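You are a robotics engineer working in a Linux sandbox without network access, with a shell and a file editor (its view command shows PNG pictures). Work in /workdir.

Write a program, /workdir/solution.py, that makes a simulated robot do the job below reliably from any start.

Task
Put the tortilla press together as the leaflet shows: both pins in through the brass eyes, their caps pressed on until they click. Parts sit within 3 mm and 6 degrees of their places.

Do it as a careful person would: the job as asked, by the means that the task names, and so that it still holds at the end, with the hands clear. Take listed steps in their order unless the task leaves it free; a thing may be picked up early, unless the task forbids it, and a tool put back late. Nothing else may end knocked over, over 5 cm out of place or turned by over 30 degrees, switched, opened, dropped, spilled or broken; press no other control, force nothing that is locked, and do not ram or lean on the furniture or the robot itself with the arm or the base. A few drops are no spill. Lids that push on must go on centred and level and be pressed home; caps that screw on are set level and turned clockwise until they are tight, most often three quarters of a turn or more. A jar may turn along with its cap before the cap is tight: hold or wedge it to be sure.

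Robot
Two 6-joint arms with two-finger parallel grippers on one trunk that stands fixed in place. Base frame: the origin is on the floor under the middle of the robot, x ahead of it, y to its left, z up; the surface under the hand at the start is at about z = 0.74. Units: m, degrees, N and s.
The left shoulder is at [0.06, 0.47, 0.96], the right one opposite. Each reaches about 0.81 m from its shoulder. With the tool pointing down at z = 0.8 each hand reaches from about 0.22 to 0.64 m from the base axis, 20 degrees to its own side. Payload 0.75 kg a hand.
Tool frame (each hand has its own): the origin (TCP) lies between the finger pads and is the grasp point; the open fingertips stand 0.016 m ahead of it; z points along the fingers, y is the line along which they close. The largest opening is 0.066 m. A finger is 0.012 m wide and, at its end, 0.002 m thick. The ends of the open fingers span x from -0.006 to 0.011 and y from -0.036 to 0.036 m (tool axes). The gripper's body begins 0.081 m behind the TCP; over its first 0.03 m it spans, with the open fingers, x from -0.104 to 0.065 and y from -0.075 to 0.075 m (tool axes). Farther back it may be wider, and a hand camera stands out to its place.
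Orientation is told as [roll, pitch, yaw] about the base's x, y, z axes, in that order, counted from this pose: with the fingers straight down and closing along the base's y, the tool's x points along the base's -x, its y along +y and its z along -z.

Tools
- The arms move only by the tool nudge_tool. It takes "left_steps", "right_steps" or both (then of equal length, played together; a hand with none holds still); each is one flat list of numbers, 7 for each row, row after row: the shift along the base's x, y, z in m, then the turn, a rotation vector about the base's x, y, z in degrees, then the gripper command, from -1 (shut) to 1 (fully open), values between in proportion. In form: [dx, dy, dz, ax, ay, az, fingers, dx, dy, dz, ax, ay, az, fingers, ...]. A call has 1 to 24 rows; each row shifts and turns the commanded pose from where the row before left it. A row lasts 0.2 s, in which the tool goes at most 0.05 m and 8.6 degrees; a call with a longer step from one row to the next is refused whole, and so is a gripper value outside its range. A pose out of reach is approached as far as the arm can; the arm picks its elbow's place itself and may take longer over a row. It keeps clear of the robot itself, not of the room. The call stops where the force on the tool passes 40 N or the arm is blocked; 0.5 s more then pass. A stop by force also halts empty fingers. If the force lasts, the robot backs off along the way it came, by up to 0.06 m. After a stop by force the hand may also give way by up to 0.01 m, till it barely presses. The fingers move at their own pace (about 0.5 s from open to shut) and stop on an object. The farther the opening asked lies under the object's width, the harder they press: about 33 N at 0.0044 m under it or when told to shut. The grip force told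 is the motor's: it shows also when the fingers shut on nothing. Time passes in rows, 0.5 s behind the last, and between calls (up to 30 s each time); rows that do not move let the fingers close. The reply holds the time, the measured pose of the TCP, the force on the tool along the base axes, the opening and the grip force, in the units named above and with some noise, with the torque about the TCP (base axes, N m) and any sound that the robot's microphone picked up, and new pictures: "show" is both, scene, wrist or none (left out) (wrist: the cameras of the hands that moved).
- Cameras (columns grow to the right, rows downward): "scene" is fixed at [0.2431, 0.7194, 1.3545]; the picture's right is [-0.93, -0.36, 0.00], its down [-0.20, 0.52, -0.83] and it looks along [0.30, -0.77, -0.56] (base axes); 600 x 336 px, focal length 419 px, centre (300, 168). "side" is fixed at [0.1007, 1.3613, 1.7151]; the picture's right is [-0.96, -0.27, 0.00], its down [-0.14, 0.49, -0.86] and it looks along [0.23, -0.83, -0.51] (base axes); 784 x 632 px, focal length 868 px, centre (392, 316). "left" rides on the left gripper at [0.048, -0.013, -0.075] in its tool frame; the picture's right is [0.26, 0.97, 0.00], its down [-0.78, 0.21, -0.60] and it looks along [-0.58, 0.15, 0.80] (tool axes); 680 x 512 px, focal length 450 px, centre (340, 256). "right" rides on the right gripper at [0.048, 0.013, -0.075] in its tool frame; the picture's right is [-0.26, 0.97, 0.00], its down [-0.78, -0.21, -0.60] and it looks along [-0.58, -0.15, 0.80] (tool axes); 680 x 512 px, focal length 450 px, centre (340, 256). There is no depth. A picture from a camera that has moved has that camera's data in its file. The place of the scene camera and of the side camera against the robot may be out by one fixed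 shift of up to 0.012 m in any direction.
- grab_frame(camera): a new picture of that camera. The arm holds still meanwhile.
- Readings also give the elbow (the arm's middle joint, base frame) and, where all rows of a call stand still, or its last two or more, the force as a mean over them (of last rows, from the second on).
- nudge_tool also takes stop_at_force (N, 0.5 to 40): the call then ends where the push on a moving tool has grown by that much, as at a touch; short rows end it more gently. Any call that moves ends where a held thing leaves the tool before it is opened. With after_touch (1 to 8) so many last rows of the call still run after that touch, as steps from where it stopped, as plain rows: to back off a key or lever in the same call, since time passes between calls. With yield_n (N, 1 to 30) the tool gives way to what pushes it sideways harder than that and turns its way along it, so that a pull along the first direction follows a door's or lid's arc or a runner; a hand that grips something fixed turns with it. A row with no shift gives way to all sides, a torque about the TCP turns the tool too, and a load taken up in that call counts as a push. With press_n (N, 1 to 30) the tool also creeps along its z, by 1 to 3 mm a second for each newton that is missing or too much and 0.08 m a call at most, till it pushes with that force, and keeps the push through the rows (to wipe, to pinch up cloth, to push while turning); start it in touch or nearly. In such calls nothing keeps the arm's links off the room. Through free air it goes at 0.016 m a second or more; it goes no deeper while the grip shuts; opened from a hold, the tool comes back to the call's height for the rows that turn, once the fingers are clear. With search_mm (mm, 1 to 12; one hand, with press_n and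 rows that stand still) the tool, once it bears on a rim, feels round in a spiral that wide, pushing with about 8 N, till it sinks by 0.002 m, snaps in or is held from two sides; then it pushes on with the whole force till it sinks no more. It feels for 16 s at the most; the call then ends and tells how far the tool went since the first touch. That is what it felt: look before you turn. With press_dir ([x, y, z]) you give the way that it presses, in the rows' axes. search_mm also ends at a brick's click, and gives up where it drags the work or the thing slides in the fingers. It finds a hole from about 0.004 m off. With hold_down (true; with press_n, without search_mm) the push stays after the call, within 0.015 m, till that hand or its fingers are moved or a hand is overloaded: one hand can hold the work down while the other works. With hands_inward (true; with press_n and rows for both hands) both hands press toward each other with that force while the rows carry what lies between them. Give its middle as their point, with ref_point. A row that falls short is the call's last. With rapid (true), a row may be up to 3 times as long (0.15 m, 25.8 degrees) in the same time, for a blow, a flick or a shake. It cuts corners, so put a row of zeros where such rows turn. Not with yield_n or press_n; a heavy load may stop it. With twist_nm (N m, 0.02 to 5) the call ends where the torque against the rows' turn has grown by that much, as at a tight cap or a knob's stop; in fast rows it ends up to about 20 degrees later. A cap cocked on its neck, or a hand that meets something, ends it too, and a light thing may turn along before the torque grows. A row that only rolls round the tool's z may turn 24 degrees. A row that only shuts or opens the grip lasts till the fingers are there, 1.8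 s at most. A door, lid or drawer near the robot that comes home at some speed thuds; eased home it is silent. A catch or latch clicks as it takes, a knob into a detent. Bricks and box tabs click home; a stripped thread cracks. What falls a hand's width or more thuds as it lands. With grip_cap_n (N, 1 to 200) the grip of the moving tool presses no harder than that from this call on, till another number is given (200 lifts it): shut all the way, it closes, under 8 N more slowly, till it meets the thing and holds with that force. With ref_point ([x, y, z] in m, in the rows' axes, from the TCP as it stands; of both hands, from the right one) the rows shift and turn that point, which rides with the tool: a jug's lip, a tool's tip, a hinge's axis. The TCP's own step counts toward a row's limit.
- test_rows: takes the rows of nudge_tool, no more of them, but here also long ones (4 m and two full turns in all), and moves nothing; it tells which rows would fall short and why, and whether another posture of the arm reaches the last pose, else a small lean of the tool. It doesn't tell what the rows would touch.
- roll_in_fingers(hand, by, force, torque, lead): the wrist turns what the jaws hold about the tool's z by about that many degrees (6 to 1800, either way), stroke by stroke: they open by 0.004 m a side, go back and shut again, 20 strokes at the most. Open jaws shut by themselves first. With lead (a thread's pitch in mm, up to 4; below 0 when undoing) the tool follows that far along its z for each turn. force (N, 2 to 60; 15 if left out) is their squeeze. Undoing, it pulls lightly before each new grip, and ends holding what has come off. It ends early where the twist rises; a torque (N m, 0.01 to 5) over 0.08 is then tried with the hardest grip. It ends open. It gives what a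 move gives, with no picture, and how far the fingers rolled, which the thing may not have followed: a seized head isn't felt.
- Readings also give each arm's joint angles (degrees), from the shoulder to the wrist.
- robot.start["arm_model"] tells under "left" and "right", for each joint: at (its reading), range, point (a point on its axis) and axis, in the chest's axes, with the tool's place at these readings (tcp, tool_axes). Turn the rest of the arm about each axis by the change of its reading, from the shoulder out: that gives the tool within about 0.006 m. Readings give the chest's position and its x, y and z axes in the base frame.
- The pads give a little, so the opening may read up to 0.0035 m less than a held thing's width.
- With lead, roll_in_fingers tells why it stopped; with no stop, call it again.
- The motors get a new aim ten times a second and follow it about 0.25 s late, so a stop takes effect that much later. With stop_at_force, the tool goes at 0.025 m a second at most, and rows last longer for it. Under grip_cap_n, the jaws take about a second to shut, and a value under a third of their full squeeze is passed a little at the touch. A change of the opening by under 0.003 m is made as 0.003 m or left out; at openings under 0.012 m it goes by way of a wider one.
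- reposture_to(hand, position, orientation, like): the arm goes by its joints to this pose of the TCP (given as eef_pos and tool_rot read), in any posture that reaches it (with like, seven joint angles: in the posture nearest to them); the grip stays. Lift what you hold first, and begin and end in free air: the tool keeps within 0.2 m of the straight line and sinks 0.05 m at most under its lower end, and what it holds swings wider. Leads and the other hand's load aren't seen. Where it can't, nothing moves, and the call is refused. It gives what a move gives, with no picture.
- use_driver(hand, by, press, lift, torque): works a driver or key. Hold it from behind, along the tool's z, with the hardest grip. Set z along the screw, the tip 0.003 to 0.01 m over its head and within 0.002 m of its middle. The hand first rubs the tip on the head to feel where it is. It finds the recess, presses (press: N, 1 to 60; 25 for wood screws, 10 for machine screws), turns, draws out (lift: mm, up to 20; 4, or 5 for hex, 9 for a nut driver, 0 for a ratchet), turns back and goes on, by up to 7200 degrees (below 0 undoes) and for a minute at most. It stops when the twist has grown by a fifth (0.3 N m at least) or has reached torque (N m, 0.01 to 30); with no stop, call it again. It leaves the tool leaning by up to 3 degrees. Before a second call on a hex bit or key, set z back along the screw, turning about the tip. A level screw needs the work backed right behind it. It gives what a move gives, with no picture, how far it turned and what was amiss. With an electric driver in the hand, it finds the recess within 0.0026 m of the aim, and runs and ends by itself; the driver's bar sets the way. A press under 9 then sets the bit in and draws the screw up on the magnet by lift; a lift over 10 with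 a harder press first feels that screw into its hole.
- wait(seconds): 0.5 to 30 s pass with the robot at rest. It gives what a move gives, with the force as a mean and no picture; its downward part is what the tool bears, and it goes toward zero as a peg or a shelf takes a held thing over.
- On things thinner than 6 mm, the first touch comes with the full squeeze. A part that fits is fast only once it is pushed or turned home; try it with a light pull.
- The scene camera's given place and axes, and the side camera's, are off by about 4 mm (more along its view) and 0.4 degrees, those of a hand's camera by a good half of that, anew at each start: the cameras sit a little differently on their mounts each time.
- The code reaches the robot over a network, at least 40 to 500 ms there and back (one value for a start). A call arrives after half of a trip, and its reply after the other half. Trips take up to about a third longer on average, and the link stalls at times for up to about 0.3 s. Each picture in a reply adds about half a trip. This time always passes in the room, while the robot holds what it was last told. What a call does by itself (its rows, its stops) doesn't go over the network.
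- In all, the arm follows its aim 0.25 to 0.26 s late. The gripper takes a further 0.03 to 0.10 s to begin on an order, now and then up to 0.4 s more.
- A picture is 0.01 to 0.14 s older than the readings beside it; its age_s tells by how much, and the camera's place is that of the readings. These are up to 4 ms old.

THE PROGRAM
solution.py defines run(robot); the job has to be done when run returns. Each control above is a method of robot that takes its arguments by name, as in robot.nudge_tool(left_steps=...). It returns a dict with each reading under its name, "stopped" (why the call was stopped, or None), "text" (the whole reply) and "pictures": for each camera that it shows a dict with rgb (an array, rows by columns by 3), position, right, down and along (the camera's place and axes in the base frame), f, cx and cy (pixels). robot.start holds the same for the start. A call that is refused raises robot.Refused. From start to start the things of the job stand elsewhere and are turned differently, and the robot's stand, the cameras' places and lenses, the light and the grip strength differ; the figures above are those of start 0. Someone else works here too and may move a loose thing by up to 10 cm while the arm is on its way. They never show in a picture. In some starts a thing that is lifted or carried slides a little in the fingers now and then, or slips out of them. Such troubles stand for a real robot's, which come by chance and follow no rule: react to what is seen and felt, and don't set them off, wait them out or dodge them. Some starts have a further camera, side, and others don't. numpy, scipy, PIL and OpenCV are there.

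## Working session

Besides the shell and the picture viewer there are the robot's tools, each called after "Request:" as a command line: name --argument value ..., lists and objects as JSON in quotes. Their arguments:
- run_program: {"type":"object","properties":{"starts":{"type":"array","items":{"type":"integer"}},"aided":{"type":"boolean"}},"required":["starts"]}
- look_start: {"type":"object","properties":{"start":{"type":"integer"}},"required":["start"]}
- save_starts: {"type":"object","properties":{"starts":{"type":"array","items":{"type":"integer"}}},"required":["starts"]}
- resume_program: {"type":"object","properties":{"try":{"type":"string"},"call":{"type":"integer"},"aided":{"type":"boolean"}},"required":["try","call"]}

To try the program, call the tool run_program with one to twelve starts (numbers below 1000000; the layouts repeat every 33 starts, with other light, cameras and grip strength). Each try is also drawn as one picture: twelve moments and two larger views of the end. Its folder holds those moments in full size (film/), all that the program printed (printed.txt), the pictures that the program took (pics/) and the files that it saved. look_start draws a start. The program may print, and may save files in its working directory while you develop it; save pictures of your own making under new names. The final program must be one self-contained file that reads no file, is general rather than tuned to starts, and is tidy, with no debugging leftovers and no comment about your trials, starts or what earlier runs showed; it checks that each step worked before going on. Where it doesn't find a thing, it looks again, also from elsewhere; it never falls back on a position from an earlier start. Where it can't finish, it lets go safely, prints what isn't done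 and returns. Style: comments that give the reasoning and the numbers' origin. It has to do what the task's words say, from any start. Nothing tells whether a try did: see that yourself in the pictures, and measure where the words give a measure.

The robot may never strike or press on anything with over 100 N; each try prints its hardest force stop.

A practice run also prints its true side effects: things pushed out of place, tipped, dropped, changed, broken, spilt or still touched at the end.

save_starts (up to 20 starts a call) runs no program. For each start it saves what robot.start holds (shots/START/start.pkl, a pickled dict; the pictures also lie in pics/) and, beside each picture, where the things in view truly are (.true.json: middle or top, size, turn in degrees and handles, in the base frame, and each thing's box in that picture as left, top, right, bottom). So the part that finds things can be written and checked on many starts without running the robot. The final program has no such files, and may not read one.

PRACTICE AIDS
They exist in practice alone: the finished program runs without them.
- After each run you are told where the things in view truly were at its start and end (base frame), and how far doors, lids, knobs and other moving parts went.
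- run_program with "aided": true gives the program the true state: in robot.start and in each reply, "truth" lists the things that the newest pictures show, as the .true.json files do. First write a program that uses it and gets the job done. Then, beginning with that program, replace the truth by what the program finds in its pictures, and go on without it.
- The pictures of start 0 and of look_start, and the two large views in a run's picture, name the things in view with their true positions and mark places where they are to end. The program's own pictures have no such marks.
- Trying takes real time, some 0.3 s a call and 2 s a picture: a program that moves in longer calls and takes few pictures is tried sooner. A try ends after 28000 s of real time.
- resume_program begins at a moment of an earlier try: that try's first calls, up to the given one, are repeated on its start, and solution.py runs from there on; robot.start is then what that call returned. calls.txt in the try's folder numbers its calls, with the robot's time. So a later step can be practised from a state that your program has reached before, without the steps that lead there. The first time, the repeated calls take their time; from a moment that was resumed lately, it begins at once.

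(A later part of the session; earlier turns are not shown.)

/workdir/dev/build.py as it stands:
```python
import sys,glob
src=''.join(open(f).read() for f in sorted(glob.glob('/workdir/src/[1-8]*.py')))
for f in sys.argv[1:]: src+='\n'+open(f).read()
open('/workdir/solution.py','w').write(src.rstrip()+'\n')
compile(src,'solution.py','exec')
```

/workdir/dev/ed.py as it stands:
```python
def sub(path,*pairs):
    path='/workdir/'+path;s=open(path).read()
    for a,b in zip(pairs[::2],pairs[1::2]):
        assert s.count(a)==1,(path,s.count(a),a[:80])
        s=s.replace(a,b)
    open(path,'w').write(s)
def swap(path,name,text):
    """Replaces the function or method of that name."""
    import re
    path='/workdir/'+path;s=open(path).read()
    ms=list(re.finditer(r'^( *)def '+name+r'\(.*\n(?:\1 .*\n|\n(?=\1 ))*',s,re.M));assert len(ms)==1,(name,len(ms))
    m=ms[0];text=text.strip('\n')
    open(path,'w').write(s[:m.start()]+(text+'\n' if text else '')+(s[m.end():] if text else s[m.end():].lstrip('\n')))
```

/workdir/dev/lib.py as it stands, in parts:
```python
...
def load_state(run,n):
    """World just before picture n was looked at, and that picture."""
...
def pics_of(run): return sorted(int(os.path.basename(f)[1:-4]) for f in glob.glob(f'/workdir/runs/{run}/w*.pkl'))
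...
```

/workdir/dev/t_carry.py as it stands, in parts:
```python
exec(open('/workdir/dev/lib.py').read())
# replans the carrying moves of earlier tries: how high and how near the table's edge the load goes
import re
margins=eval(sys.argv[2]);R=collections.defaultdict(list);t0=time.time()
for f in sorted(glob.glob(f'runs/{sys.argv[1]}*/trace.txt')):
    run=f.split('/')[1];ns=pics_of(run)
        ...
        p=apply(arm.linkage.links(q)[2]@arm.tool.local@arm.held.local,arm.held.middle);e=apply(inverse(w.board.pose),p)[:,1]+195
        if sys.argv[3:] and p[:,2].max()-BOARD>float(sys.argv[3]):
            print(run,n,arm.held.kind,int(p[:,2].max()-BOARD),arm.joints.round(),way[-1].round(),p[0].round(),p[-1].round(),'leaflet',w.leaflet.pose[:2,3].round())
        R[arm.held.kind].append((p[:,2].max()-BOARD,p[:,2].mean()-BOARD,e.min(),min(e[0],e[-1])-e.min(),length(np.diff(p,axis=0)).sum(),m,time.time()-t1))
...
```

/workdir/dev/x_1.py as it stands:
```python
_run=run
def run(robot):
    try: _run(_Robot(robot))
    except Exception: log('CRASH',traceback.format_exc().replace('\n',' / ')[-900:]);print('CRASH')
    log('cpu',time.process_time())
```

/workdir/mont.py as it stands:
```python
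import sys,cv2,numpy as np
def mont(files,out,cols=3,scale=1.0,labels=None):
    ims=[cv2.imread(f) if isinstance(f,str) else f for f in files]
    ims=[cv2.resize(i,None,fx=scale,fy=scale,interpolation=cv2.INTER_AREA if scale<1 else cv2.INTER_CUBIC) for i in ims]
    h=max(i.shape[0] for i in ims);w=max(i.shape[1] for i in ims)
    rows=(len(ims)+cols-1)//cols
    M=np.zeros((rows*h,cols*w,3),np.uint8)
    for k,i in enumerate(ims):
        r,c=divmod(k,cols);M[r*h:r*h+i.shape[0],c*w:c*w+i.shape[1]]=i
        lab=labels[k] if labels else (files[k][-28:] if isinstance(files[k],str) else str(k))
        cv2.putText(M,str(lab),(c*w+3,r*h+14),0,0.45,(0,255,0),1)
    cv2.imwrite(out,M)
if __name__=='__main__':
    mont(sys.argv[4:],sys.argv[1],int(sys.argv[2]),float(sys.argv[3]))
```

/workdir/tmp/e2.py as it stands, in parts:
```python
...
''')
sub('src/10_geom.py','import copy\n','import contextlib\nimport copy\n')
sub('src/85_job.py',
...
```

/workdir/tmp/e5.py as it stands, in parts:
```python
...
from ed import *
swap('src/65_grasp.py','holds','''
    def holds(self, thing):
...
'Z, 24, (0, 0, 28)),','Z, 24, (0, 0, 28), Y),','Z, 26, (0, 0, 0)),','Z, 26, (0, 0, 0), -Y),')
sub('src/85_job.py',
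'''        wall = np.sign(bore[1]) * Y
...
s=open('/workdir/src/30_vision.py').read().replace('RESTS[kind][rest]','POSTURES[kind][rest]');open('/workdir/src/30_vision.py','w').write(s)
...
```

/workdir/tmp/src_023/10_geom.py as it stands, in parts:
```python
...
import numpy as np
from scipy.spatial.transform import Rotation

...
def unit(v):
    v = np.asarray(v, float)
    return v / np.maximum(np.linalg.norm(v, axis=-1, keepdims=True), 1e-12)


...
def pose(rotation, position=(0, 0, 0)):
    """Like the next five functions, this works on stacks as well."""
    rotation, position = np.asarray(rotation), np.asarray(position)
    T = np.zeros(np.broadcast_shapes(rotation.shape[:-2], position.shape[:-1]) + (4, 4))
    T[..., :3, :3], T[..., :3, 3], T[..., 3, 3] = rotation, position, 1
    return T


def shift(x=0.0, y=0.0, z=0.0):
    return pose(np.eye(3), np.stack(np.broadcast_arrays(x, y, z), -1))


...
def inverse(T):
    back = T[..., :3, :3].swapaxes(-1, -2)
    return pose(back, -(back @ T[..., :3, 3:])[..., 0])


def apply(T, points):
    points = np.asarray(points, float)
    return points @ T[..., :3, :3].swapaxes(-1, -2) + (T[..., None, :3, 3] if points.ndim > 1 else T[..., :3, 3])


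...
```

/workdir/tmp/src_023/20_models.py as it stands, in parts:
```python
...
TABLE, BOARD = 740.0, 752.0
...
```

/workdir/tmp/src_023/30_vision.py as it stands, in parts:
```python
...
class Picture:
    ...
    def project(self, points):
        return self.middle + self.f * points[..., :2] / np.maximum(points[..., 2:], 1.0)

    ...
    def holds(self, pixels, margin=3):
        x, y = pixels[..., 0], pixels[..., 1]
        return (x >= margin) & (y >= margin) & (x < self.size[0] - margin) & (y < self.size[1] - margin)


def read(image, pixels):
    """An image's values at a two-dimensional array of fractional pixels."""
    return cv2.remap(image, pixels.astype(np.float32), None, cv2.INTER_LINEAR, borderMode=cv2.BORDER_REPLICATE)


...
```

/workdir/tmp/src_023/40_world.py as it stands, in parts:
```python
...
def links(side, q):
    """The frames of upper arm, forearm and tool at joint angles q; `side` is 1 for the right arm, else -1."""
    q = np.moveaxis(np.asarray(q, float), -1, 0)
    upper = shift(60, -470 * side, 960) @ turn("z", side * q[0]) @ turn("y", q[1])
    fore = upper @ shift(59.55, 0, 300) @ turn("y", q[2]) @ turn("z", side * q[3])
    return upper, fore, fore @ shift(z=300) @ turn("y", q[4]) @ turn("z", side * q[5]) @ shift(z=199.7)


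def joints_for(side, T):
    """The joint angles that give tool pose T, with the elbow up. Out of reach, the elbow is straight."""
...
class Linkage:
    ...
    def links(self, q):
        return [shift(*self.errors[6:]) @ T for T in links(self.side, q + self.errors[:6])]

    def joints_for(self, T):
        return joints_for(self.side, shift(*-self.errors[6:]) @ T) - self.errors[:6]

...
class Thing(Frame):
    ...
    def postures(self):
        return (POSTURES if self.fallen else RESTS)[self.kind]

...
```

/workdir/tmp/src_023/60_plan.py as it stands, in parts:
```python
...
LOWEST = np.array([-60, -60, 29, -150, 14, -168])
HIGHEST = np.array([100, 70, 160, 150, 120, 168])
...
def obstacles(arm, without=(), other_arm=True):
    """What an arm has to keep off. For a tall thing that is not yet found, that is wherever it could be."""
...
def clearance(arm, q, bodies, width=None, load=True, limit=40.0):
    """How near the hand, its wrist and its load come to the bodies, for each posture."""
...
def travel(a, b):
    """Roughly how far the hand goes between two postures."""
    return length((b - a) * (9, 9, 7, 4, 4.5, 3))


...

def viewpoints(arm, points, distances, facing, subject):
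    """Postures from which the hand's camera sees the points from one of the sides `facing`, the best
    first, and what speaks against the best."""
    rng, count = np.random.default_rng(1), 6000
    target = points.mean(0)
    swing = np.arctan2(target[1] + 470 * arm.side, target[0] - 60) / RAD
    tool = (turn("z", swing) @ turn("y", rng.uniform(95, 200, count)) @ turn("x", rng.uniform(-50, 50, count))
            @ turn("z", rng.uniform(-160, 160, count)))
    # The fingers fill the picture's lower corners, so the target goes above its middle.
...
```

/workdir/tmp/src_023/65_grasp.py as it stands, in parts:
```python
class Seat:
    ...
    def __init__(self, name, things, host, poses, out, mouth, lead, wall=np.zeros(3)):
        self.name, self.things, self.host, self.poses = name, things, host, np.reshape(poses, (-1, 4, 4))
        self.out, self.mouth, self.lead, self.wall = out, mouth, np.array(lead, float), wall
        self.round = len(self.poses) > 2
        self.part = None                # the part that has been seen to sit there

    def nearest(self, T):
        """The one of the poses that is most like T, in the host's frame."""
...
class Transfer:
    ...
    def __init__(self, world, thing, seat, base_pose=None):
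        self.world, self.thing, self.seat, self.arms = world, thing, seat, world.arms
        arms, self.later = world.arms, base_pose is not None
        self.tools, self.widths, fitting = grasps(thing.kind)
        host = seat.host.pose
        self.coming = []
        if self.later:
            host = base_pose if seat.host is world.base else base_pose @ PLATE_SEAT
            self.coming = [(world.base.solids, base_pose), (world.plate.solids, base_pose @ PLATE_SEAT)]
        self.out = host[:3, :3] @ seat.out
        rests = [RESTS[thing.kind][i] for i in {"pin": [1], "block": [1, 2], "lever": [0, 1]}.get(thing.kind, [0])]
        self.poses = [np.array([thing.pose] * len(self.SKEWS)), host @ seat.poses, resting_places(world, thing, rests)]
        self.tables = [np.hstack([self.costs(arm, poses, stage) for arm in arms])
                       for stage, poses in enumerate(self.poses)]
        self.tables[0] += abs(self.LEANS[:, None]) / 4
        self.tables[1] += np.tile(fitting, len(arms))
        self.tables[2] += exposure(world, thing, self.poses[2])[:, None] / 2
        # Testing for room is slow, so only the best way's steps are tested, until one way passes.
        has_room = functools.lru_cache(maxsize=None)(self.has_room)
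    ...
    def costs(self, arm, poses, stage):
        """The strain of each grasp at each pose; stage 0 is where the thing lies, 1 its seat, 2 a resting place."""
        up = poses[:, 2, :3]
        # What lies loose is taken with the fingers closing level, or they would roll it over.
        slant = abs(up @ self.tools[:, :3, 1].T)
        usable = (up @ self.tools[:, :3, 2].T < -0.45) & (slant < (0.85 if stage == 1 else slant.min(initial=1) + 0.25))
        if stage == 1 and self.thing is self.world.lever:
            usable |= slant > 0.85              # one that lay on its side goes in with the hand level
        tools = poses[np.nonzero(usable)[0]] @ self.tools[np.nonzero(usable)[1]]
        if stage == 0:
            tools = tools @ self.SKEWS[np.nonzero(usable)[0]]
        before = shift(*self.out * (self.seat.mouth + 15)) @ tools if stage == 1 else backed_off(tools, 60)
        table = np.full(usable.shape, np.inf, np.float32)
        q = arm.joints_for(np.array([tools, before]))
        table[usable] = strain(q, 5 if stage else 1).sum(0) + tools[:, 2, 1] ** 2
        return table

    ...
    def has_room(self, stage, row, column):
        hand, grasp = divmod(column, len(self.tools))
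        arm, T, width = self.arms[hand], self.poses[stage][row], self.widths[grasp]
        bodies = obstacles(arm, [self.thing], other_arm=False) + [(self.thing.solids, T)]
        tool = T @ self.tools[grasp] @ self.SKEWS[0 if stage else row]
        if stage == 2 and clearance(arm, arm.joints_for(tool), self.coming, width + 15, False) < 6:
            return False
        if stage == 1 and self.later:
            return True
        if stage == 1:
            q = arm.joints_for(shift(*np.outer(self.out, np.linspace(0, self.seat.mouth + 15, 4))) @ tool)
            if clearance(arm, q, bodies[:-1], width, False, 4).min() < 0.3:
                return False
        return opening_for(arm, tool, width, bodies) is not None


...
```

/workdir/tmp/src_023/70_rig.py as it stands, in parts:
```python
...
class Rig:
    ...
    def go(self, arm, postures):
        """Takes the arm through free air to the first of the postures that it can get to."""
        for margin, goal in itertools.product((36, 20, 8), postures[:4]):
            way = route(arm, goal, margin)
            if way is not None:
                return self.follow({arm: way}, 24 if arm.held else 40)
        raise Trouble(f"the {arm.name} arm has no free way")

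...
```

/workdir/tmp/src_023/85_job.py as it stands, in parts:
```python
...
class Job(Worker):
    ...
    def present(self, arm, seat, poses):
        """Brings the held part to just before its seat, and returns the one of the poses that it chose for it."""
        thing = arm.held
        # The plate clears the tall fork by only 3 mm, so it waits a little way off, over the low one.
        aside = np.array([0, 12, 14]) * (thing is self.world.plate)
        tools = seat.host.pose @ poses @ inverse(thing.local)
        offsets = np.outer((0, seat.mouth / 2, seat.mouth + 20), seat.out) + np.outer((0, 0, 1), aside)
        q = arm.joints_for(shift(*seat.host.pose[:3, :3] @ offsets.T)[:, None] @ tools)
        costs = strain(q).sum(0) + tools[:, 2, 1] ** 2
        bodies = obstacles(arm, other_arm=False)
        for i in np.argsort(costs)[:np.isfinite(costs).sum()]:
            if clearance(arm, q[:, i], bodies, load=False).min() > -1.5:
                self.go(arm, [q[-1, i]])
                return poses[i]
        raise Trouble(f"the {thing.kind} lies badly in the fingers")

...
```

```bash
cd /workdir && sed -n 1,40p src/10_geom.py && cat > tmp/e1.py <<'E'
import sys;sys.path.insert(0,'dev')
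from ed import *
swap('src/60_plan.py','route','''
def hazard(arm, q):
    """What speaks against these postures with a load: what falls from high up or near an edge may be lost."""
    load = apply(inverse(arm.world.board.pose) @ arm.linkage.links(q)[2] @ arm.held.local, arm.held.middle)
    return (load[..., 2] / 70) ** 2 + (load[..., 1] / 100) ** 2


def waypoints(arm, goal):
    """Postures that a way might lead through: above its two ends, and scattered between them."""
    rng, count, ends = np.random.default_rng(0), 120, np.array([arm.joints, goal])
    tools = links(arm.side, ends)[2]
    home = unit((60, -470 * arm.side, 0) - tools[:, :3, 3] * (1, 1, 0))
    lifts = (20, 0), (45, 0), (40, 40), (70, 0), (100, 15), (100, 100), (180, 60), (200, 170)
    poses = [shift(*(up * Z + back * home).T) @ tools for up, back in lifts]
    # The hand may do its turning early or late on the way.
    early, late = (links(arm.side, rng.permutation(np.linspace(*ends, count)))[2] for _ in range(2))
    poses.append(pose(early[:, :3, :3], late[:, :3, 3] + rng.normal((-20, 0, 50), (50, 50, 40), (count, 3))))
    overhead = ends.mean(0) + rng.normal((0, -35, 25, 0, 0, 0), (18, 15, 20, 25, 25, 40), (count // 4, 6))
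    return np.vstack([ends + (0, -13, 5, 0, 0, 0), joints_for(arm.side, np.concatenate(poses)), overhead])


def route(arm, goal, margin):
    """Postures to pass on the best free way to the goal, or None."""
    bodies, start = obstacles(arm), arm.joints
    ends = clearance(arm, np.array([start, goal]), bodies)

    def clear(q):
        # The margin may shrink only toward an end that is itself close to something.
        need = np.minimum(ends[0] + travel(start, q) * margin / 220, ends[1] + travel(goal, q) * margin / 220) - 2
        return clearance(arm, q, bodies) >= np.minimum(need, margin)

    @functools.lru_cache(maxsize=None)
    def is_free(a, b):
        return clear(np.linspace(stops[a], stops[b], int(travel(stops[a], stops[b]) / 18) + 2)).all()

    stops = waypoints(arm, goal)
    inside = ((stops > np.minimum(LOWEST, start) - 3) & (stops < np.maximum(HIGHEST, start) + 1)).all(1)
    stops = np.vstack([start, goal, stops[inside & clear(stops)]])
    costs = travel(stops[:, None], stops) + 20          # a corner counts as 20 mm
    if arm.held:
        costs *= 1 + hazard(arm, (stops[:, None] + stops) / 2)
    # Testing for room is slow, so only the best way's legs are tested, until one way passes.
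    for attempt in range(200):
        way, onward = [0], dijkstra(costs, indices=1, return_predecessors=True)[1]
        if onward[0] < 0:
            break
        while way[-1] != 1:
            way.append(onward[way[-1]])
        blocked = next((leg for leg in zip(way, way[1:]) if not is_free(*leg)), None)
        if blocked is None:
            return stops[way[1:]]
        costs[blocked] = costs[blocked[::-1]] = np.inf
    return None
''')
sub('src/10_geom.py','from scipy.spatial.transform','from scipy.sparse.csgraph import dijkstra\nfrom scipy.spatial.transform')
E
python3 tmp/e1.py; export OMP_NUM_THREADS=1; python3 dev/t_carry.py '02[23]' 36,20,8 > tmp/h1.txt 2>&1 & OMP_NUM_THREADS=1 python3 dev/t_carry.py '02[23]' 25,8 > tmp/h2.txt 2>&1; wait; cat tmp/h1.txt tmp/h2.txt
```

```text
"""Puts the tortilla press together in the leaflet's order: top plate, hinge pin, its cap, wear
block, lever, lever pin, its cap.

The arms' readings are degrees off, and the fits have about a millimetre of play. So the edges of
small models of the parts are fitted to the pictures, and one Kalman filter learns from these fits
both where the parts are and how each arm errs. Every placing is aimed with the held part and its
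seat in the same picture, and is looked at again afterwards.

Lengths are in mm and angles in degrees; only the calls to the robot use metres. A pose is a 4 x 4
matrix. A twist is a shift followed by a rotation vector.
"""
import collections
import contextlib
import copy
import functools
import itertools

import cv2
import numpy as np
from scipy.spatial.transform import Rotation

# ---------------------------------------------------------------------------------- geometry

RAD = np.pi / 180
X, Y, Z = np.eye(3)


def unit(v):
    v = np.asarray(v, float)
    return v / np.maximum(np.linalg.norm(v, axis=-1, keepdims=True), 1e-12)


def length(v):
    return np.linalg.norm(v, axis=-1)


def wrap(angle):
    return (angle + 180) % 360 - 180


023_start155 81 none
023_start155 133 none
023_start155 419 none
kind n | max h | mean h | edge | edge lost | path | margin | time   (median, worst)
plate 28 | 154 176 180 | 115 124 132 | 188 130 117 | 0 0 1 | 316 387 454 | 36 36 36 | 0 1 2
pin 47 | 91 96 139 | 76 84 104 | 120 10 -5 | 0 0 0 | 190 235 354 | 36 36 36 | 0 0 1
block 28 | 127 142 155 | 97 107 111 | 158 95 60 | 0 49 147 | 323 473 642 | 36 36 20 | 0 1 2
lever 35 | 161 175 185 | 117 131 137 | 65 43 11 | 0 0 30 | 267 361 474 | 36 36 8 | 0 1 4
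cap 3 | 146 177 184 | 106 113 115 | 78 74 74 | 0 2 3 | 351 464 492 | 36 23 20 | 0 2 2
022_start148 29 none
023_start155 81 none
023_start155 133 none
023_start155 419 none
kind n | max h | mean h | edge | edge lost | path | margin | time   (median, worst)
plate 28 | 128 164 176 | 104 115 122 | 188 130 117 | 0 0 1 | 307 386 432 | 25 25 25 | 0 1 2
pin 47 | 90 94 119 | 75 78 93 | 123 10 -5 | 0 0 3 | 182 232 347 | 25 25 25 | 0 0 1
block 28 | 117 131 142 | 88 99 104 | 158 93 60 | 0 57 145 | 325 463 530 | 25 25 8 | 0 1 2
lever 34 | 152 168 180 | 110 130 134 | 68 48 40 | 0 0 0 | 249 349 383 | 25 25 8 | 0 1 3
cap 3 | 146 183 193 | 99 110 113 | 79 76 75 | 0 0 0 | 332 473 508 | 25 25 25 | 0 1 1
```

```bash
cd /workdir && cat > tmp/e1.py <<'E'
import sys;sys.path.insert(0,'dev')
from ed import *
sub('src/60_plan.py','''    costs = travel(stops[:, None], stops) + 20          # a corner counts as 20 mm
''','''    apart = travel(stops[:, None], stops)
    costs = apart + 20                  # a corner counts as 20 mm
''','''        costs[blocked] = costs[blocked[::-1]] = np.inf
''','''        costs[blocked] = np.inf
        costs *= 1 + np.outer(*np.exp(-apart[blocked, :] / 100))       # legs much like it are probably blocked too
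''','dijkstra(costs, indices','dijkstra(costs.T, indices','for attempt in range(200)','for _ in range(500)','(load[..., 1] / 100) ** 2','(load[..., 1] / 70) ** 2')
E
python3 tmp/e1.py; export OMP_NUM_THREADS=1; python3 dev/t_carry.py '02[123]' 36,20,8 > tmp/h1.txt 2>&1 & OMP_NUM_THREADS=1 python3 dev/t_carry.py '02[123]' 25,8 > tmp/h2.txt 2>&1; wait; cat tmp/h1.txt tmp/h2.txt
```

```text
kind n | max h | mean h | edge | edge lost | path | margin | time   (median, worst)
plate 48 | 144 220 353 | 113 137 169 | 186 84 5 | 0 57 148 | 370 565 802 | 36 36 36 | 0 1 1
pin 79 | 93 146 285 | 77 104 156 | 102 7 -16 | 0 14 140 | 243 470 769 | 36 36 36 | 0 0 1
block 44 | 133 155 230 | 101 117 136 | 143 68 1 | 19 70 131 | 402 622 896 | 36 36 36 | 0 0 1
lever 52 | 164 179 220 | 113 138 149 | 66 34 9 | 0 26 73 | 343 475 551 | 36 36 36 | 0 0 1
cap 15 | 124 187 193 | 88 112 116 | 77 46 35 | 0 31 43 | 362 604 625 | 36 36 36 | 0 0 0
kind n | max h | mean h | edge | edge lost | path | margin | time   (median, worst)
plate 48 | 129 164 200 | 104 117 127 | 186 105 14 | 0 36 63 | 336 489 574 | 25 25 25 | 0 0 1
pin 79 | 90 129 201 | 75 97 146 | 115 7 -16 | 0 1 140 | 214 417 1028 | 25 25 25 | 0 0 1
block 44 | 119 135 229 | 94 104 137 | 137 79 40 | 11 98 169 | 389 560 746 | 25 25 25 | 0 0 1
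lever 52 | 159 169 225 | 111 130 158 | 66 33 -6 | 0 57 136 | 343 504 568 | 25 25 25 | 0 0 0
cap 15 | 96 187 193 | 82 109 118 | 78 76 76 | 0 0 0 | 339 573 625 | 25 25 25 | 0 0 1
```

```bash
cd /workdir && sed -i 's/costs \*= 1 + np.outer(\*np.exp(-apart\[blocked, :\] \/ 100))/costs *= 1 + K * np.outer(*np.exp(-apart[blocked, :] \/ 100))/' src/60_plan.py && sed -i 's/^import re$/import re;K=float(os.environ.get("K",1))/' dev/t_carry.py && export OMP_NUM_THREADS=1; K=0.1 python3 dev/t_carry.py '02[123]' 25,8 > tmp/h1.txt 2>&1 & K=0.03 python3 dev/t_carry.py '02[123]' 25,8 > tmp/h2.txt 2>&1; wait; cat tmp/h1.txt tmp/h2.txt
```

```text
kind n | max h | mean h | edge | edge lost | path | margin | time   (median, worst)
plate 48 | 125 168 198 | 104 116 134 | 190 111 39 | 0 5 49 | 280 430 505 | 25 25 25 | 0 1 2
pin 79 | 90 118 196 | 75 91 125 | 117 7 -16 | 0 1 38 | 209 387 691 | 25 25 25 | 0 1 3
block 44 | 118 133 141 | 88 104 111 | 138 70 40 | 2 117 154 | 370 562 725 | 25 25 25 | 0 0 1
lever 52 | 154 171 180 | 107 123 143 | 68 47 11 | 0 0 107 | 292 411 548 | 25 25 25 | 0 1 1
cap 15 | 96 175 193 | 82 111 112 | 77 76 76 | 0 0 0 | 339 546 625 | 25 25 25 | 0 1 1
kind n | max h | mean h | edge | edge lost | path | margin | time   (median, worst)
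plate 48 | 124 166 198 | 104 116 134 | 190 111 39 | 0 5 49 | 279 430 495 | 25 25 25 | 0 1 3
pin 79 | 90 119 196 | 75 94 126 | 117 7 -16 | 0 1 22 | 212 358 673 | 25 25 25 | 0 1 3
block 44 | 117 133 142 | 88 104 109 | 139 70 40 | 0 117 154 | 372 562 722 | 25 25 25 | 0 0 1
lever 52 | 152 172 180 | 108 130 143 | 68 47 14 | 0 0 19 | 284 376 548 | 25 25 25 | 0 1 1
cap 15 | 96 175 193 | 82 111 112 | 77 76 76 | 0 0 0 | 333 546 625 | 25 25 25 | 0 1 1
```

```bash
cd /workdir && cat > tmp/e1.py <<'E'
import sys;sys.path.insert(0,'dev')
from ed import *
sub('src/60_plan.py','''        costs *= 1 + hazard(arm, (stops[:, None] + stops) / 2)
''','''        costs *= 1 + hazard(arm, np.linspace(stops[:, None], stops, 3)).mean(0)
''','(load[..., 1] / 70) ** 2','((load[..., 1] - 25) / 70) ** 2')
sub('dev/t_carry.py',"if sys.argv[3:] and p[:,2].max()-BOARD>float(sys.argv[3]):","if sys.argv[3:] and min(e[0],e[-1])-e.min()>float(sys.argv[3]):","p[0].round(),p[-1].round(),'leaflet',w.leaflet.pose[:2,3].round()","*apply(arm.linkage.links(np.array(c))[2]@arm.held.local,arm.held.middle).astype(int)")
E
python3 tmp/e1.py; export OMP_NUM_THREADS=1; K=0.05 python3 dev/t_carry.py '02[123]' 25,8 40 > tmp/h1.txt 2>&1 & K=0.05 python3 dev/t_carry.py '01[568]' 25,8 > tmp/h2.txt 2>&1; wait; cat tmp/h1.txt tmp/h2.txt | sed 's/  */ /g'
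```

```text
023_start160 210 block 113 [ 15. 21. 124. 95. 24. -126.] [ 62. 50. 60. -53. 57. 85.] [ 483 -287 814] [ 408 -286 808] [ 446 -186 822] [476 2 865] [476 1 845]
kind n | max h | mean h | edge | edge lost | path | margin | time (median, worst)
plate 48 | 123 173 198 | 103 118 134 | 190 122 39 | 0 1 25 | 279 432 495 | 25 25 25 | 0 1 1
pin 79 | 90 118 196 | 75 91 121 | 117 7 -16 | 0 1 38 | 213 365 690 | 25 25 25 | 0 1 2
block 44 | 118 131 136 | 95 106 113 | 158 99 40 | 0 14 69 | 322 430 585 | 25 25 25 | 0 0 1
lever 52 | 150 172 199 | 108 128 143 | 69 47 14 | 0 0 19 | 291 397 541 | 25 25 25 | 0 0 1
cap 15 | 96 175 193 | 82 112 113 | 78 76 76 | 0 0 0 | 339 541 598 | 25 25 25 | 0 1 1
kind n | max h | mean h | edge | edge lost | path | margin | time (median, worst)
cap 14 | 94 148 158 | 79 98 132 | 78 66 51 | 0 0 0 | 230 486 563 | 25 25 25 | 0 0 1
plate 50 | 128 165 177 | 103 116 143 | 190 123 61 | 0 1 62 | 299 410 437 | 25 25 25 | 0 1 2
pin 68 | 89 114 201 | 71 88 119 | 121 3 -16 | 0 0 8 | 206 307 572 | 25 25 25 | 0 0 2
block 34 | 117 130 145 | 90 102 117 | 162 112 42 | 0 44 63 | 337 443 502 | 25 25 25 | 0 0 1
lever 47 | 151 174 195 | 108 137 140 | 69 48 25 | 0 0 18 | 268 441 543 | 25 25 25 | 0 0 1
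```

```bash
cd /workdir && cat > tmp/e1.py <<'E'
import sys;sys.path.insert(0,'dev')
from ed import *
sub('src/60_plan.py','''costs *= 1 + K * np.outer(*np.exp(-apart[blocked, :] / 100))       # legs much like it are probably blocked too''','''costs *= 1 + 0.05 * np.outer(*np.exp(-apart[blocked, :] / 100))     # legs much like it may be blocked too''')
sub('src/70_rig.py','itertools.product((36, 20, 8), postures[:4])','itertools.product((25 if arm.held else 36, 18, 8), postures[:4])')
E
python3 tmp/e1.py; cat > dev/t_free.py <<'E'
exec(open('/workdir/dev/lib.py').read())
import re
new=route;s=open('tmp/src_023/60_plan.py').read();exec(s[s.index('def route'):s.index('def viewpoints')]);old=route
R=[];t0=time.time()
for f in sorted(glob.glob(f'runs/{sys.argv[1]}*/trace.txt')):
    run=f.split('/')[1];ns=pics_of(run);w1=None
    for a,b in zip(ns,ns[1:]):
        if time.time()-t0>480: break
        w=w1 or load_state(run,a)[0];w1=load_state(run,b)[0]
        for arm,nxt in zip(w.arms,w1.arms):
            if arm.held or nxt.held or travel(arm.joints,nxt.joints)<100: continue
            r=[]
            for fn in (old,new):
                t1=time.time()
                for m in (36,18,8,0):
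                    way=fn(arm,nxt.joints,m) if m else [nxt.joints]
                    if way is not None: break
                c=np.array([arm.joints,*way]);r+=[m,travel(c[:-1],c[1:]).sum(),time.time()-t1]
            R.append(r)
            if r[0]!=r[3]: print(run,a,arm.name,np.round(r,1))
R=np.array(R);print(len(R),R.mean(0),R.max(0))
E
export OMP_NUM_THREADS=1; python3 dev/t_free.py '02[23]' > tmp/h1.txt 2>&1 & python3 dev/t_free.py '02[01]' > tmp/h2.txt 2>&1; wait; tail -15 tmp/h1.txt; tail -15 tmp/h2.txt
```

```text
022_start135 60 right [ 18.  369.6   0.1  36.  934.    0.4]
022_start147 111 right [ 18.  232.7   0.1  36.  264.8   0.1]
022_start149 23 left [ 18.  259.9   0.1  36.  293.7   0.1]
022_start149 279 right [ 18.  379.4   0.2  36.  660.9   0.4]
022_start150 45 right [ 18.  315.1   0.1  36.  415.5   0.3]
022_start150 315 right [  18.  1137.4    1.     8.   806.7    3.7]
023_start154 63 right [ 18.  308.1   0.1  36.  371.2   0.2]
023_start155 149 left [ 18.  869.4   1.1  36.  876.9   0.1]
023_start155 432 left [ 18.  856.1   1.1  36.  864.2   0.1]
023_start155 512 right [  8.  740.8   1.9  36.  801.6   0.3]
023_start162 329 right [  18.   984.6    1.1   36.  1638.3    1.5]
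1191 [ 35.63 567.12   0.03  35.78 554.55   0.07] [  36.   1163.22    1.89   36.   1638.31    3.7 ]
020_start67 416 right [  18.  1021.6    0.7   36.   893.7    0.1]
020_start79 129 right [  8.  821.4   3.5  18.  887.1   2.6]
020_start79 142 left [ 18.  858.5   1.2  36.  874.7   0.2]
021_start105 186 left [   0.  1022.8    3.6   36.  1098.6    1.1]
021_start105 500 left [  18.  1085.5    1.1   36.  1110.8    0.6]
021_start105 594 right [  0.  770.3   2.2  36.  848.    0.2]
021_start108 56 left [ 18.  392.4   0.1  36.  792.4   0.4]
021_start113 576 left [  18.  1047.6    0.8   36.  1153.     0.7]
021_start120 486 right [ 18.  615.8   0.7  36.  620.2   0.1]
021_start120 488 right [ 18.  413.3   0.1  36.  465.6   0.1]
021_start122 157 left [   8.  1080.     1.5   18.  1134.2    2.3]
021_start124 91 right [  18.   416.3    0.1   36.  1118.8    0.9]
1390 [ 35.6  577.38   0.04  35.77 569.26   0.08] [  36.   1282.14    3.59   36.   1153.01    4.86]
```

```bash
cd /workdir && for s in 154 158 163; do echo "== $s"; for n in $(grep -a TROUBLE runs/023_start$s/trace.txt | head -1| awk '{print $1}'); do W=190 dev/tr 023_start$s $((n-14)) $((n+0)) | sed 's/| top plate \[[^]]*\] [0-9.]* //' | grep -a -v -E "keep|free_hand|assemble|survey|recommand" | tail -8 | cut -c1-150; done; done; dev/f 023_163 0 420 | grep -a -E "block|TROUBLE|plan 16"; dev/f 023_154 80 200 | grep -a -E "plan|plate True"
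```

```text
== 154
 112 plan 24 left z [-0.1 0.2 -1.] x [0.3 -0.9 -0.3] place None
 112 pick
 114 seen [114] pla:l87/260 
 116 seen [116] pla:l85/305 
 120 seen [120] pla:l80/278 slip [1.7 -0.1 -3.6 -0.2 0.3 -0.]
 120 present left top plate
 120 TROUBLE the plate lies badly in the fingers
 120 put_down left [654 215 753.]
== 158
 71 plan 24 left z [-0.1 0.2 -1.] x [0.4 -0.9 -0.3] place None
 71 pick
 74 seen [74] pla:l84/289 
 79 seen [79] pla:l79/310 
 83 seen [83] pla:l76/270 slip [1.8 0 -1.2 0.4 0.2 -0.2]
 83 present left top plate
 83 TROUBLE the plate lies badly in the fingers
 83 put_down left [487 274 752.]
== 163
 253 let_go right base
 256 fill wear block
 256 fit_block wear block block
 256 inspect block
 258 seen [258] bas:r84/32 boa:r62/103 
 260 seen [260] boa:r68/153 
 260 find block False [676 -195.6 754.9] -124 [0 -0 1.] []
 260 TROUBLE the block is not where it was
 8 find block True [679.8 -197.3 754.3] -125 [0 0 1.] [(77, 16)]
 260 find block False [676 -195.6 754.9] -124 [0 -0 1.] []
 260 TROUBLE the block is not where it was
 267 find block True [641.1 -236.8 764 ] 28 [-1 -0 0.] [(59, 21)]
 278 find block True [641.7 -235.4 762.8] 8 [-1 -0 0.] [(61, 63), (67, 50)]
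 278 plan 16 right z [0.5 -0.4 -0.8] x [-0.6 0.5 -0.6] place (array([427.7, -62.7, 811.7]), 0)
 304 find block True [428.8 -62.7 811.5] 0 [0 1 -0.] [(67, 49), (85, 57)]
 319 seen [318, 319] bas:r70/58,l68/129 pla:r87/100,l81/222 blo:r70/66,l67/39 | top plate [0.9 0.4 -0.1] 0.3 | wear block [0.1 -1.4 25.9] 0.4 slip [-1
 327 seen [326, 327] bas:r77/60,l67/119 pla:r84/105,l78/195 blo:r68/65,l63/37 | top plate [0.8 0.4 -0.1] 0.3 | wear block [0.6 -0.4 14.8] 0.5 slip [-1
 336 seen [335, 336] bas:r84/74,l69/124 pla:r87/116,l79/168 blo:r57/65,l70/35 | top plate [0.7 0.4 -0.2] 0.3 | wear block [0.4 -0.3 3.6] 0.2 slip [-1.
 362 TROUBLE stopped in row 8 (right hand): the held thing left the tool; the commanded pose is now the measured one
 112 plan 24 left z [-0.1 0.2 -1 ] x [0.3 -0.9 -0.3] place None
 148 plan 24 left z [0.4 0 -0.9] x [-0.9 -0 -0.4] place None
```

```bash
cd /workdir && grep -a -E "blo:|plan|drag" runs/023_start163/trace.txt | head -12 | sed 's/  */ /g' | cut -c1-150; cat > tmp/t5.py <<'E'
exec(open('/workdir/dev/lib.py').read())
run='023_start163';ims=[];names=[]
for n in pics_of(run):
    if n>268: break
    w,p=load_state(run,n);c=apply(inverse(p.camera.pose),[(660,-212,760)]);px=p.project(c)[0]
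    if c[0,2]>0 and p.holds(px[None])[0] and p.camera.name in('left','right'):
        z=260/(p.f*170/c[0,2]);M=np.array([[z,0,130-z*px[0]],[0,z,130-z*px[1]]])
        ims.append(cv2.warpAffine(np.clip(p.rgb[:,:,::-1],0,255).astype(np.uint8),M,(260,260)));names.append(str(n))
print(names);k=np.unique(np.r_[np.linspace(0,len(ims)-4,8).astype(int),len(ims)-np.arange(1,5)]);mont([ims[i] for i in k],'/workdir/tmp/m1.png',4,1.0,[names[i] for i in k])
E
OMP_NUM_THREADS=1 python3 tmp/t5.py
```

```text
 10 seen [10] bas:r85/104 boa:r86/140 lev:r86/138 lea:r98/22 blo:r50/17 
 18 plan 24 right z [ 0. -0.4 -0.9] x [-0.1 0.9 -0.4] place (array([ 505.6, -152.8, 764.9]), -89)
 48 drag right
 69 plan 24 left z [ 0. -0.3 -1. ] x [-0. 1. -0.3] place None
 137 plan 20 right z [-0. 0.6 -0.8] x [ 0. -0.8 -0.6] place None
 200 plan 20 left z [ 0. -0.6 -0.8] x [-0. 0.8 -0.6] place None
 269 seen [269] bas:r79/64 pla:r80/22 boa:r82/136 lev:r80/130 lea:r66/73 blo:r58/17 pin:r86/18 pin:r67/56 | top plate [ 1.1 0.7 -0.1] 0.5 | hinge pin 
 278 plan 16 right z [ 0.5 -0.4 -0.8] x [-0.6 0.5 -0.6] place (array([427.7, -62.7, 811.7]), 0)
 282 seen [282] blo:r61/38 
 284 seen [284] blo:r56/34 
 288 seen [288] blo:r66/30 slip [-1.4 0.3 -0.4 -0.3 1.2 0.1]
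 291 seen [291] bas:r71/153 pla:r76/106 blo:r57/29 | top plate [ 0.9 0.6 -0.2] 0.5 slip [-1.5 0.2 0.2 -0.3 0.6 0.1]
['8', '10', '18', '31', '73', '78', '84', '141', '145', '149', '204', '209', '213', '225', '233', '243', '258', '260', '267']
```

View /workdir/tmp/m1.png

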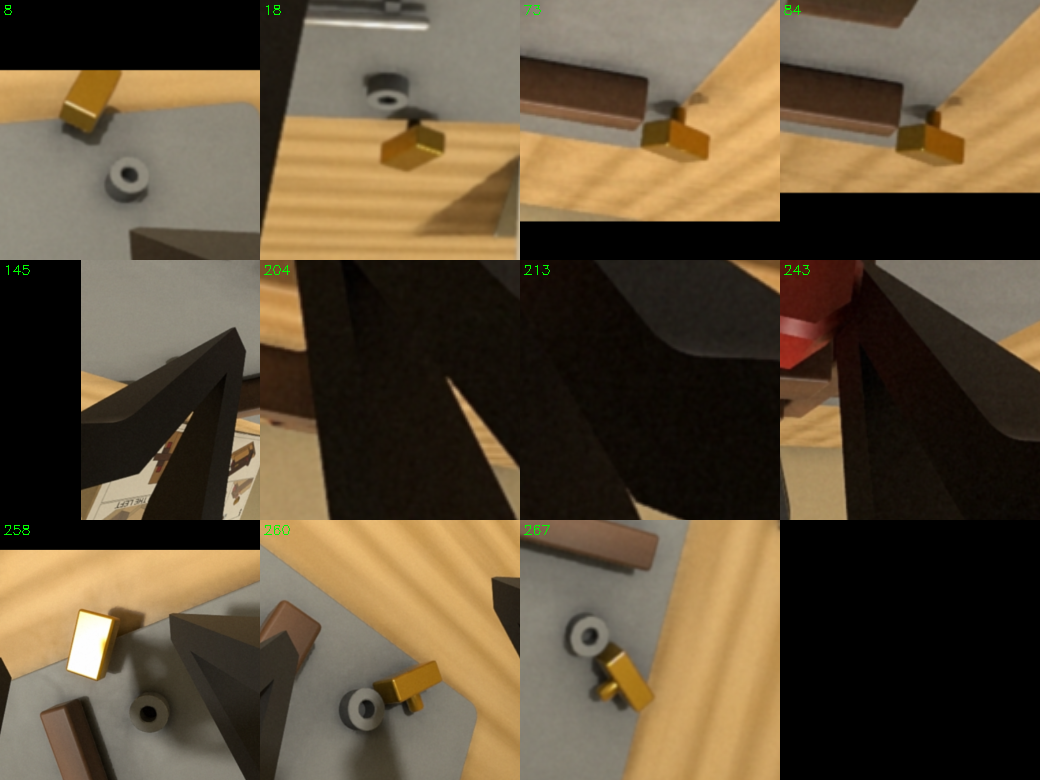

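```bash
cd /workdir && cat dev/t_plan.py | head -50; cat > tmp/e1.py <<'E'
import sys;sys.path.insert(0,'dev')
from ed import *
sub('src/65_grasp.py','''        self.round = len(self.poses) > 2
''','''        self.round = len(self.poses) > 2
        # Where a part waits to go in. The plate clears the tall fork by only 3 mm, so it waits a little way off.
        self.waiting = out * (mouth + 20) + np.array([0, 12, 14]) * (things[0].kind == "plate")
''','''        self.out = host[:3, :3] @ seat.out
''','''        self.waiting = host[:3, :3] @ seat.waiting
''','shift(*self.out * (self.seat.mouth + 15)) @ tools','shift(*self.waiting) @ tools',
'shift(*np.outer(self.out, np.linspace(0, self.seat.mouth + 15, 4))) @ tool','shift(*np.outer(self.waiting, np.linspace(0, 1, 4))) @ tool',
'self.world, self.thing, self.seat, self.arms = world, thing, seat, world.arms','self.thing, self.arms = thing, world.arms')
sub('src/85_job.py','''        # The plate clears the tall fork by only 3 mm, so it waits a little way off, over the low one.
        aside = np.array([0, 12, 14]) * (thing is self.world.plate)
''','','''        offsets = np.outer((0, seat.mouth / 2, seat.mouth + 20), seat.out) + np.outer((0, 0, 1), aside)
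        q = arm.joints_for(shift(*seat.host.pose[:3, :3] @ offsets.T)[:, None] @ tools)
''','''        q = arm.joints_for(shift(*np.outer(seat.host.pose[:3, :3] @ seat.waiting, (0, 0.3, 1)))[:, None] @ tools)
''')
E
python3 tmp/e1.py; grep -n "self.world\|self.seat\b" src/65_grasp.py
```

```text
exec(open('/workdir/dev/lib.py').read())
def true_world(s):
    st=pickle.load(open(f'/workdir/shots/{s%33}/start.pkl','rb'));w=World();A=[Arm(w,h,st) for h in('left','right')]
    for a in A: a.linkage.set(PARKED)
    for t in truth_of(s):
        k,T=truepose(t)
        if k:
            if k=='block' and t['tilt']>20: T=shift(*T[:2,3],t['foot_top_z'][0]*1e3)@turn('z',t['yaw'])@RESTS[k][2 if s%33==13 else 1]
            th=[x for x in w.things if x.kind==k and not x.known][0];th.restart(None,T,np.zeros(6));th.known=True
    w.leaflet.restart(None,shift(330,0,0)@shift(*w.board.pose[:3,3])@turn('z',-90),np.zeros(6));w.leaflet.known=True
    return w
def _bw(t,f=Transfer.best_way):
    t.steps=f(t);t.cost=sum(t.tables[s[0]][s[1:]] for s in t.steps)+max(len(t.steps)-2,0);return t.steps
Transfer.best_way=_bw
class NoT: cost=np.inf
def Tr(*a):
    try: return Transfer(*a)
    except Trouble: return NoT
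def plan_all(w):
    o=[];seats=seats_of(w)
    goal,early,inway=working_place(w);o.append('a%.1f>%.1f %s %.0f e%d'%(awkwardness(w.base.pose),awkwardness(goal),goal[:2,3].round(),yaw_of(goal),early))
    if awkwardness(w.base.pose)>awkwardness(goal)+1:
        w.reserved=[(w.base.solids[:1],T) for T in slid(w.base.pose,goal,np.linspace(0,1,7),early)]
        for th in inway[::-1]:
            tr=Tr(w,th,[s for s in seats if th in s.things][0],goal);o.append('mv '+th.kind[:3]+' %.1f'%tr.cost)
            if np.isfinite(tr.cost): th.local=tr.place
        d=''
        while length(difference(w.base.pose,goal))>1 and len(d)<20:
            try: a,G,wd,ps=drag_grip(w,goal,early)
            except Trouble: d+='XXXX';w.base.local=goal;break
            d+='%s%s%d'%(a.name[0],'T' if wd==35 else 'L',len(ps)-1);w.base.local=ps[-1]
        o.append(d);w.reserved=[]
    for seat in seats:
        arms=w.arms;th=[t for t in seat.things if t.parent is None][0]
        tr=Tr(w,th,seat);i=0
        if np.isfinite(tr.cost):
            _,i,c=tr.steps[1];h,g=divmod(c,len(tr.tools));T=tr.poses[1][i]@tr.tools[g]
            o.append('%s %.1f%s'%(th.kind[:3],tr.cost,''.join(arms[c//len(tr.tools)].name[0] for c in [x[2] for x in tr.steps[2::2]]+[c])))
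        else: o.append(th.kind[:3]+' XXXX')
        th.restart(seat.host,seat.poses[i],np.zeros(6))
    return o
if __name__=='__main__':
  for s in map(int,sys.argv[1:]):
    w=true_world(s);t0=time.time();o=plan_all(w)
    print(s,w.base.pose[:2,3],'%.0f %.0fs'%(yaw_of(w.base.pose),time.time()-t0),'|'.join(o),flush=True)
215:        if stage == 1 and self.thing is self.world.lever:
```

```bash
cd /workdir && export OMP_NUM_THREADS=1; python3 dev/t_plan.py $(seq 0 2 32) > tmp/h1.txt 2>&1 & python3 dev/t_plan.py $(seq 1 2 32) > tmp/h2.txt 2>&1; wait; sort -n tmp/h1.txt tmp/h2.txt | sed -E 's/^([0-9]+) .*\|(pla [^|]*)\|.*(blo [^|]*)\|.*/\1 \2 \3;/' | tr '\n' ' '; grep -c XXXX tmp/h1.txt tmp/h2.txt
```

```text
                                     ~~~~~~~~^^^                                      ~~~~~~~~^^^                                     ^^^^^^^^^^                                     ^^^^^^^^^^                               ~~~~~~~~~~^^^^^^^^^^^^^^^^^^^                               ~~~~~~~~~~^^^^^^^^^^^^^^^^^^^                 ~~~~~~~~^^^^                 ~~~~~~~~^^^^     if stage == 1 and self.thing is self.world.lever:     if stage == 1 and self.thing is self.world.lever:     self.tables = [np.hstack([self.costs(arm, poses, stage) for arm in arms])     self.tables = [np.hstack([self.costs(arm, poses, stage) for arm in arms])     tr=Tr(w,th,[s for s in seats if th in s.things][0],goal);o.append('mv '+th.kind[:3]+' %.1f'%tr.cost)     tr=Tr(w,th,seat);i=0     try: return Transfer(*a)     try: return Transfer(*a)     w=true_world(s);t0=time.time();o=plan_all(w)     w=true_world(s);t0=time.time();o=plan_all(w)   File "/workdir/dev/t_plan.py", line 17, in Tr   File "/workdir/dev/t_plan.py", line 17, in Tr   File "/workdir/dev/t_plan.py", line 25, in plan_all   File "/workdir/dev/t_plan.py",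 line 35, in plan_all   File "/workdir/dev/t_plan.py", line 44, in <module>   File "/workdir/dev/t_plan.py", line 44, in <module>   File "/workdir/src/65_grasp.py", line 189, in __init__   File "/workdir/src/65_grasp.py", line 189, in __init__   File "/workdir/src/65_grasp.py", line 215, in costs   File "/workdir/src/65_grasp.py", line 215, in costs AttributeError: 'Transfer' object has no attribute 'world' AttributeError: 'Transfer' object has no attribute 'world' Traceback (most recent call last): Traceback (most recent call last): tmp/h1.txt:0
tmp/h2.txt:0
```

```bash
cd /workdir && sed -i 's/self.thing is self.world.lever:/self.thing.kind == "lever":/' src/65_grasp.py; export OMP_NUM_THREADS=1; python3 dev/t_plan.py $(seq 0 2 32) > tmp/h1.txt 2>&1 & python3 dev/t_plan.py $(seq 1 2 32) > tmp/h2.txt 2>&1; wait; sort -n tmp/h1.txt tmp/h2.txt | sed -E 's/^([0-9]+) .*\|(pla [^|]*)\|.*(blo [^|]*)\|.*/\1 \2 \3;/' | tr '\n' ' ' | cut -c1-1500; grep -c XXXX tmp/h1.txt tmp/h2.txt
```

```text
0 pla 0.4l blo 0.1r; 1 pla 1.6l blo 0.3r; 2 pla 0.2l blo 0.3r; 3 pla 0.5l blo 0.1r; 4 pla 0.5l blo 0.5r; 5 pla 0.1l blo 0.8r; 6 pla 0.0l blo 3.0rr; 7 pla 0.6l blo 0.7r; 8 pla 2.1ll blo 1.3r; 9 pla 2.7ll blo 2.1r; 10 pla 0.1l blo 0.2r; 11 pla 0.7l blo 0.1r; 12 pla 0.1l blo 0.5r; 13 pla 0.1l blo 2.8rr; 14 pla 0.1l blo 0.7r; 15 pla 0.1l blo 0.3r; 16 pla 0.1l blo 0.3r; 17 pla 0.8l blo 0.3r; 18 pla 0.1l blo 0.6r; 19 pla 0.3l blo 0.6r; 20 pla 0.3l blo 0.2r; 21 pla 0.2l blo 2.5rr; 22 pla 0.9l blo 1.6r; 23 pla 0.2l blo 2.6r; 24 pla 0.1l blo 1.2r; 25 pla 0.1l blo 0.5r; 26 pla 2.2l blo 0.2r; 27 pla 0.1l blo 0.4r; 28 pla 0.2l blo 0.8r; 29 pla 2.3l blo 0.2r; 30 pla 0.2l blo 0.7r; 31 pla 0.1l blo 1.6r; 32 pla 0.1l blo 0.4r; 
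tmp/h1.txt:0
tmp/h2.txt:0
```

```bash
cd /workdir && python3 dev/build.py dev/trace.py dev/x_1.py; rm -rf tmp/src_024; cp -r src tmp/src_024; awk 'length>120' src/*.py; python3 -c "import solution"
```

```text
(no output)
```

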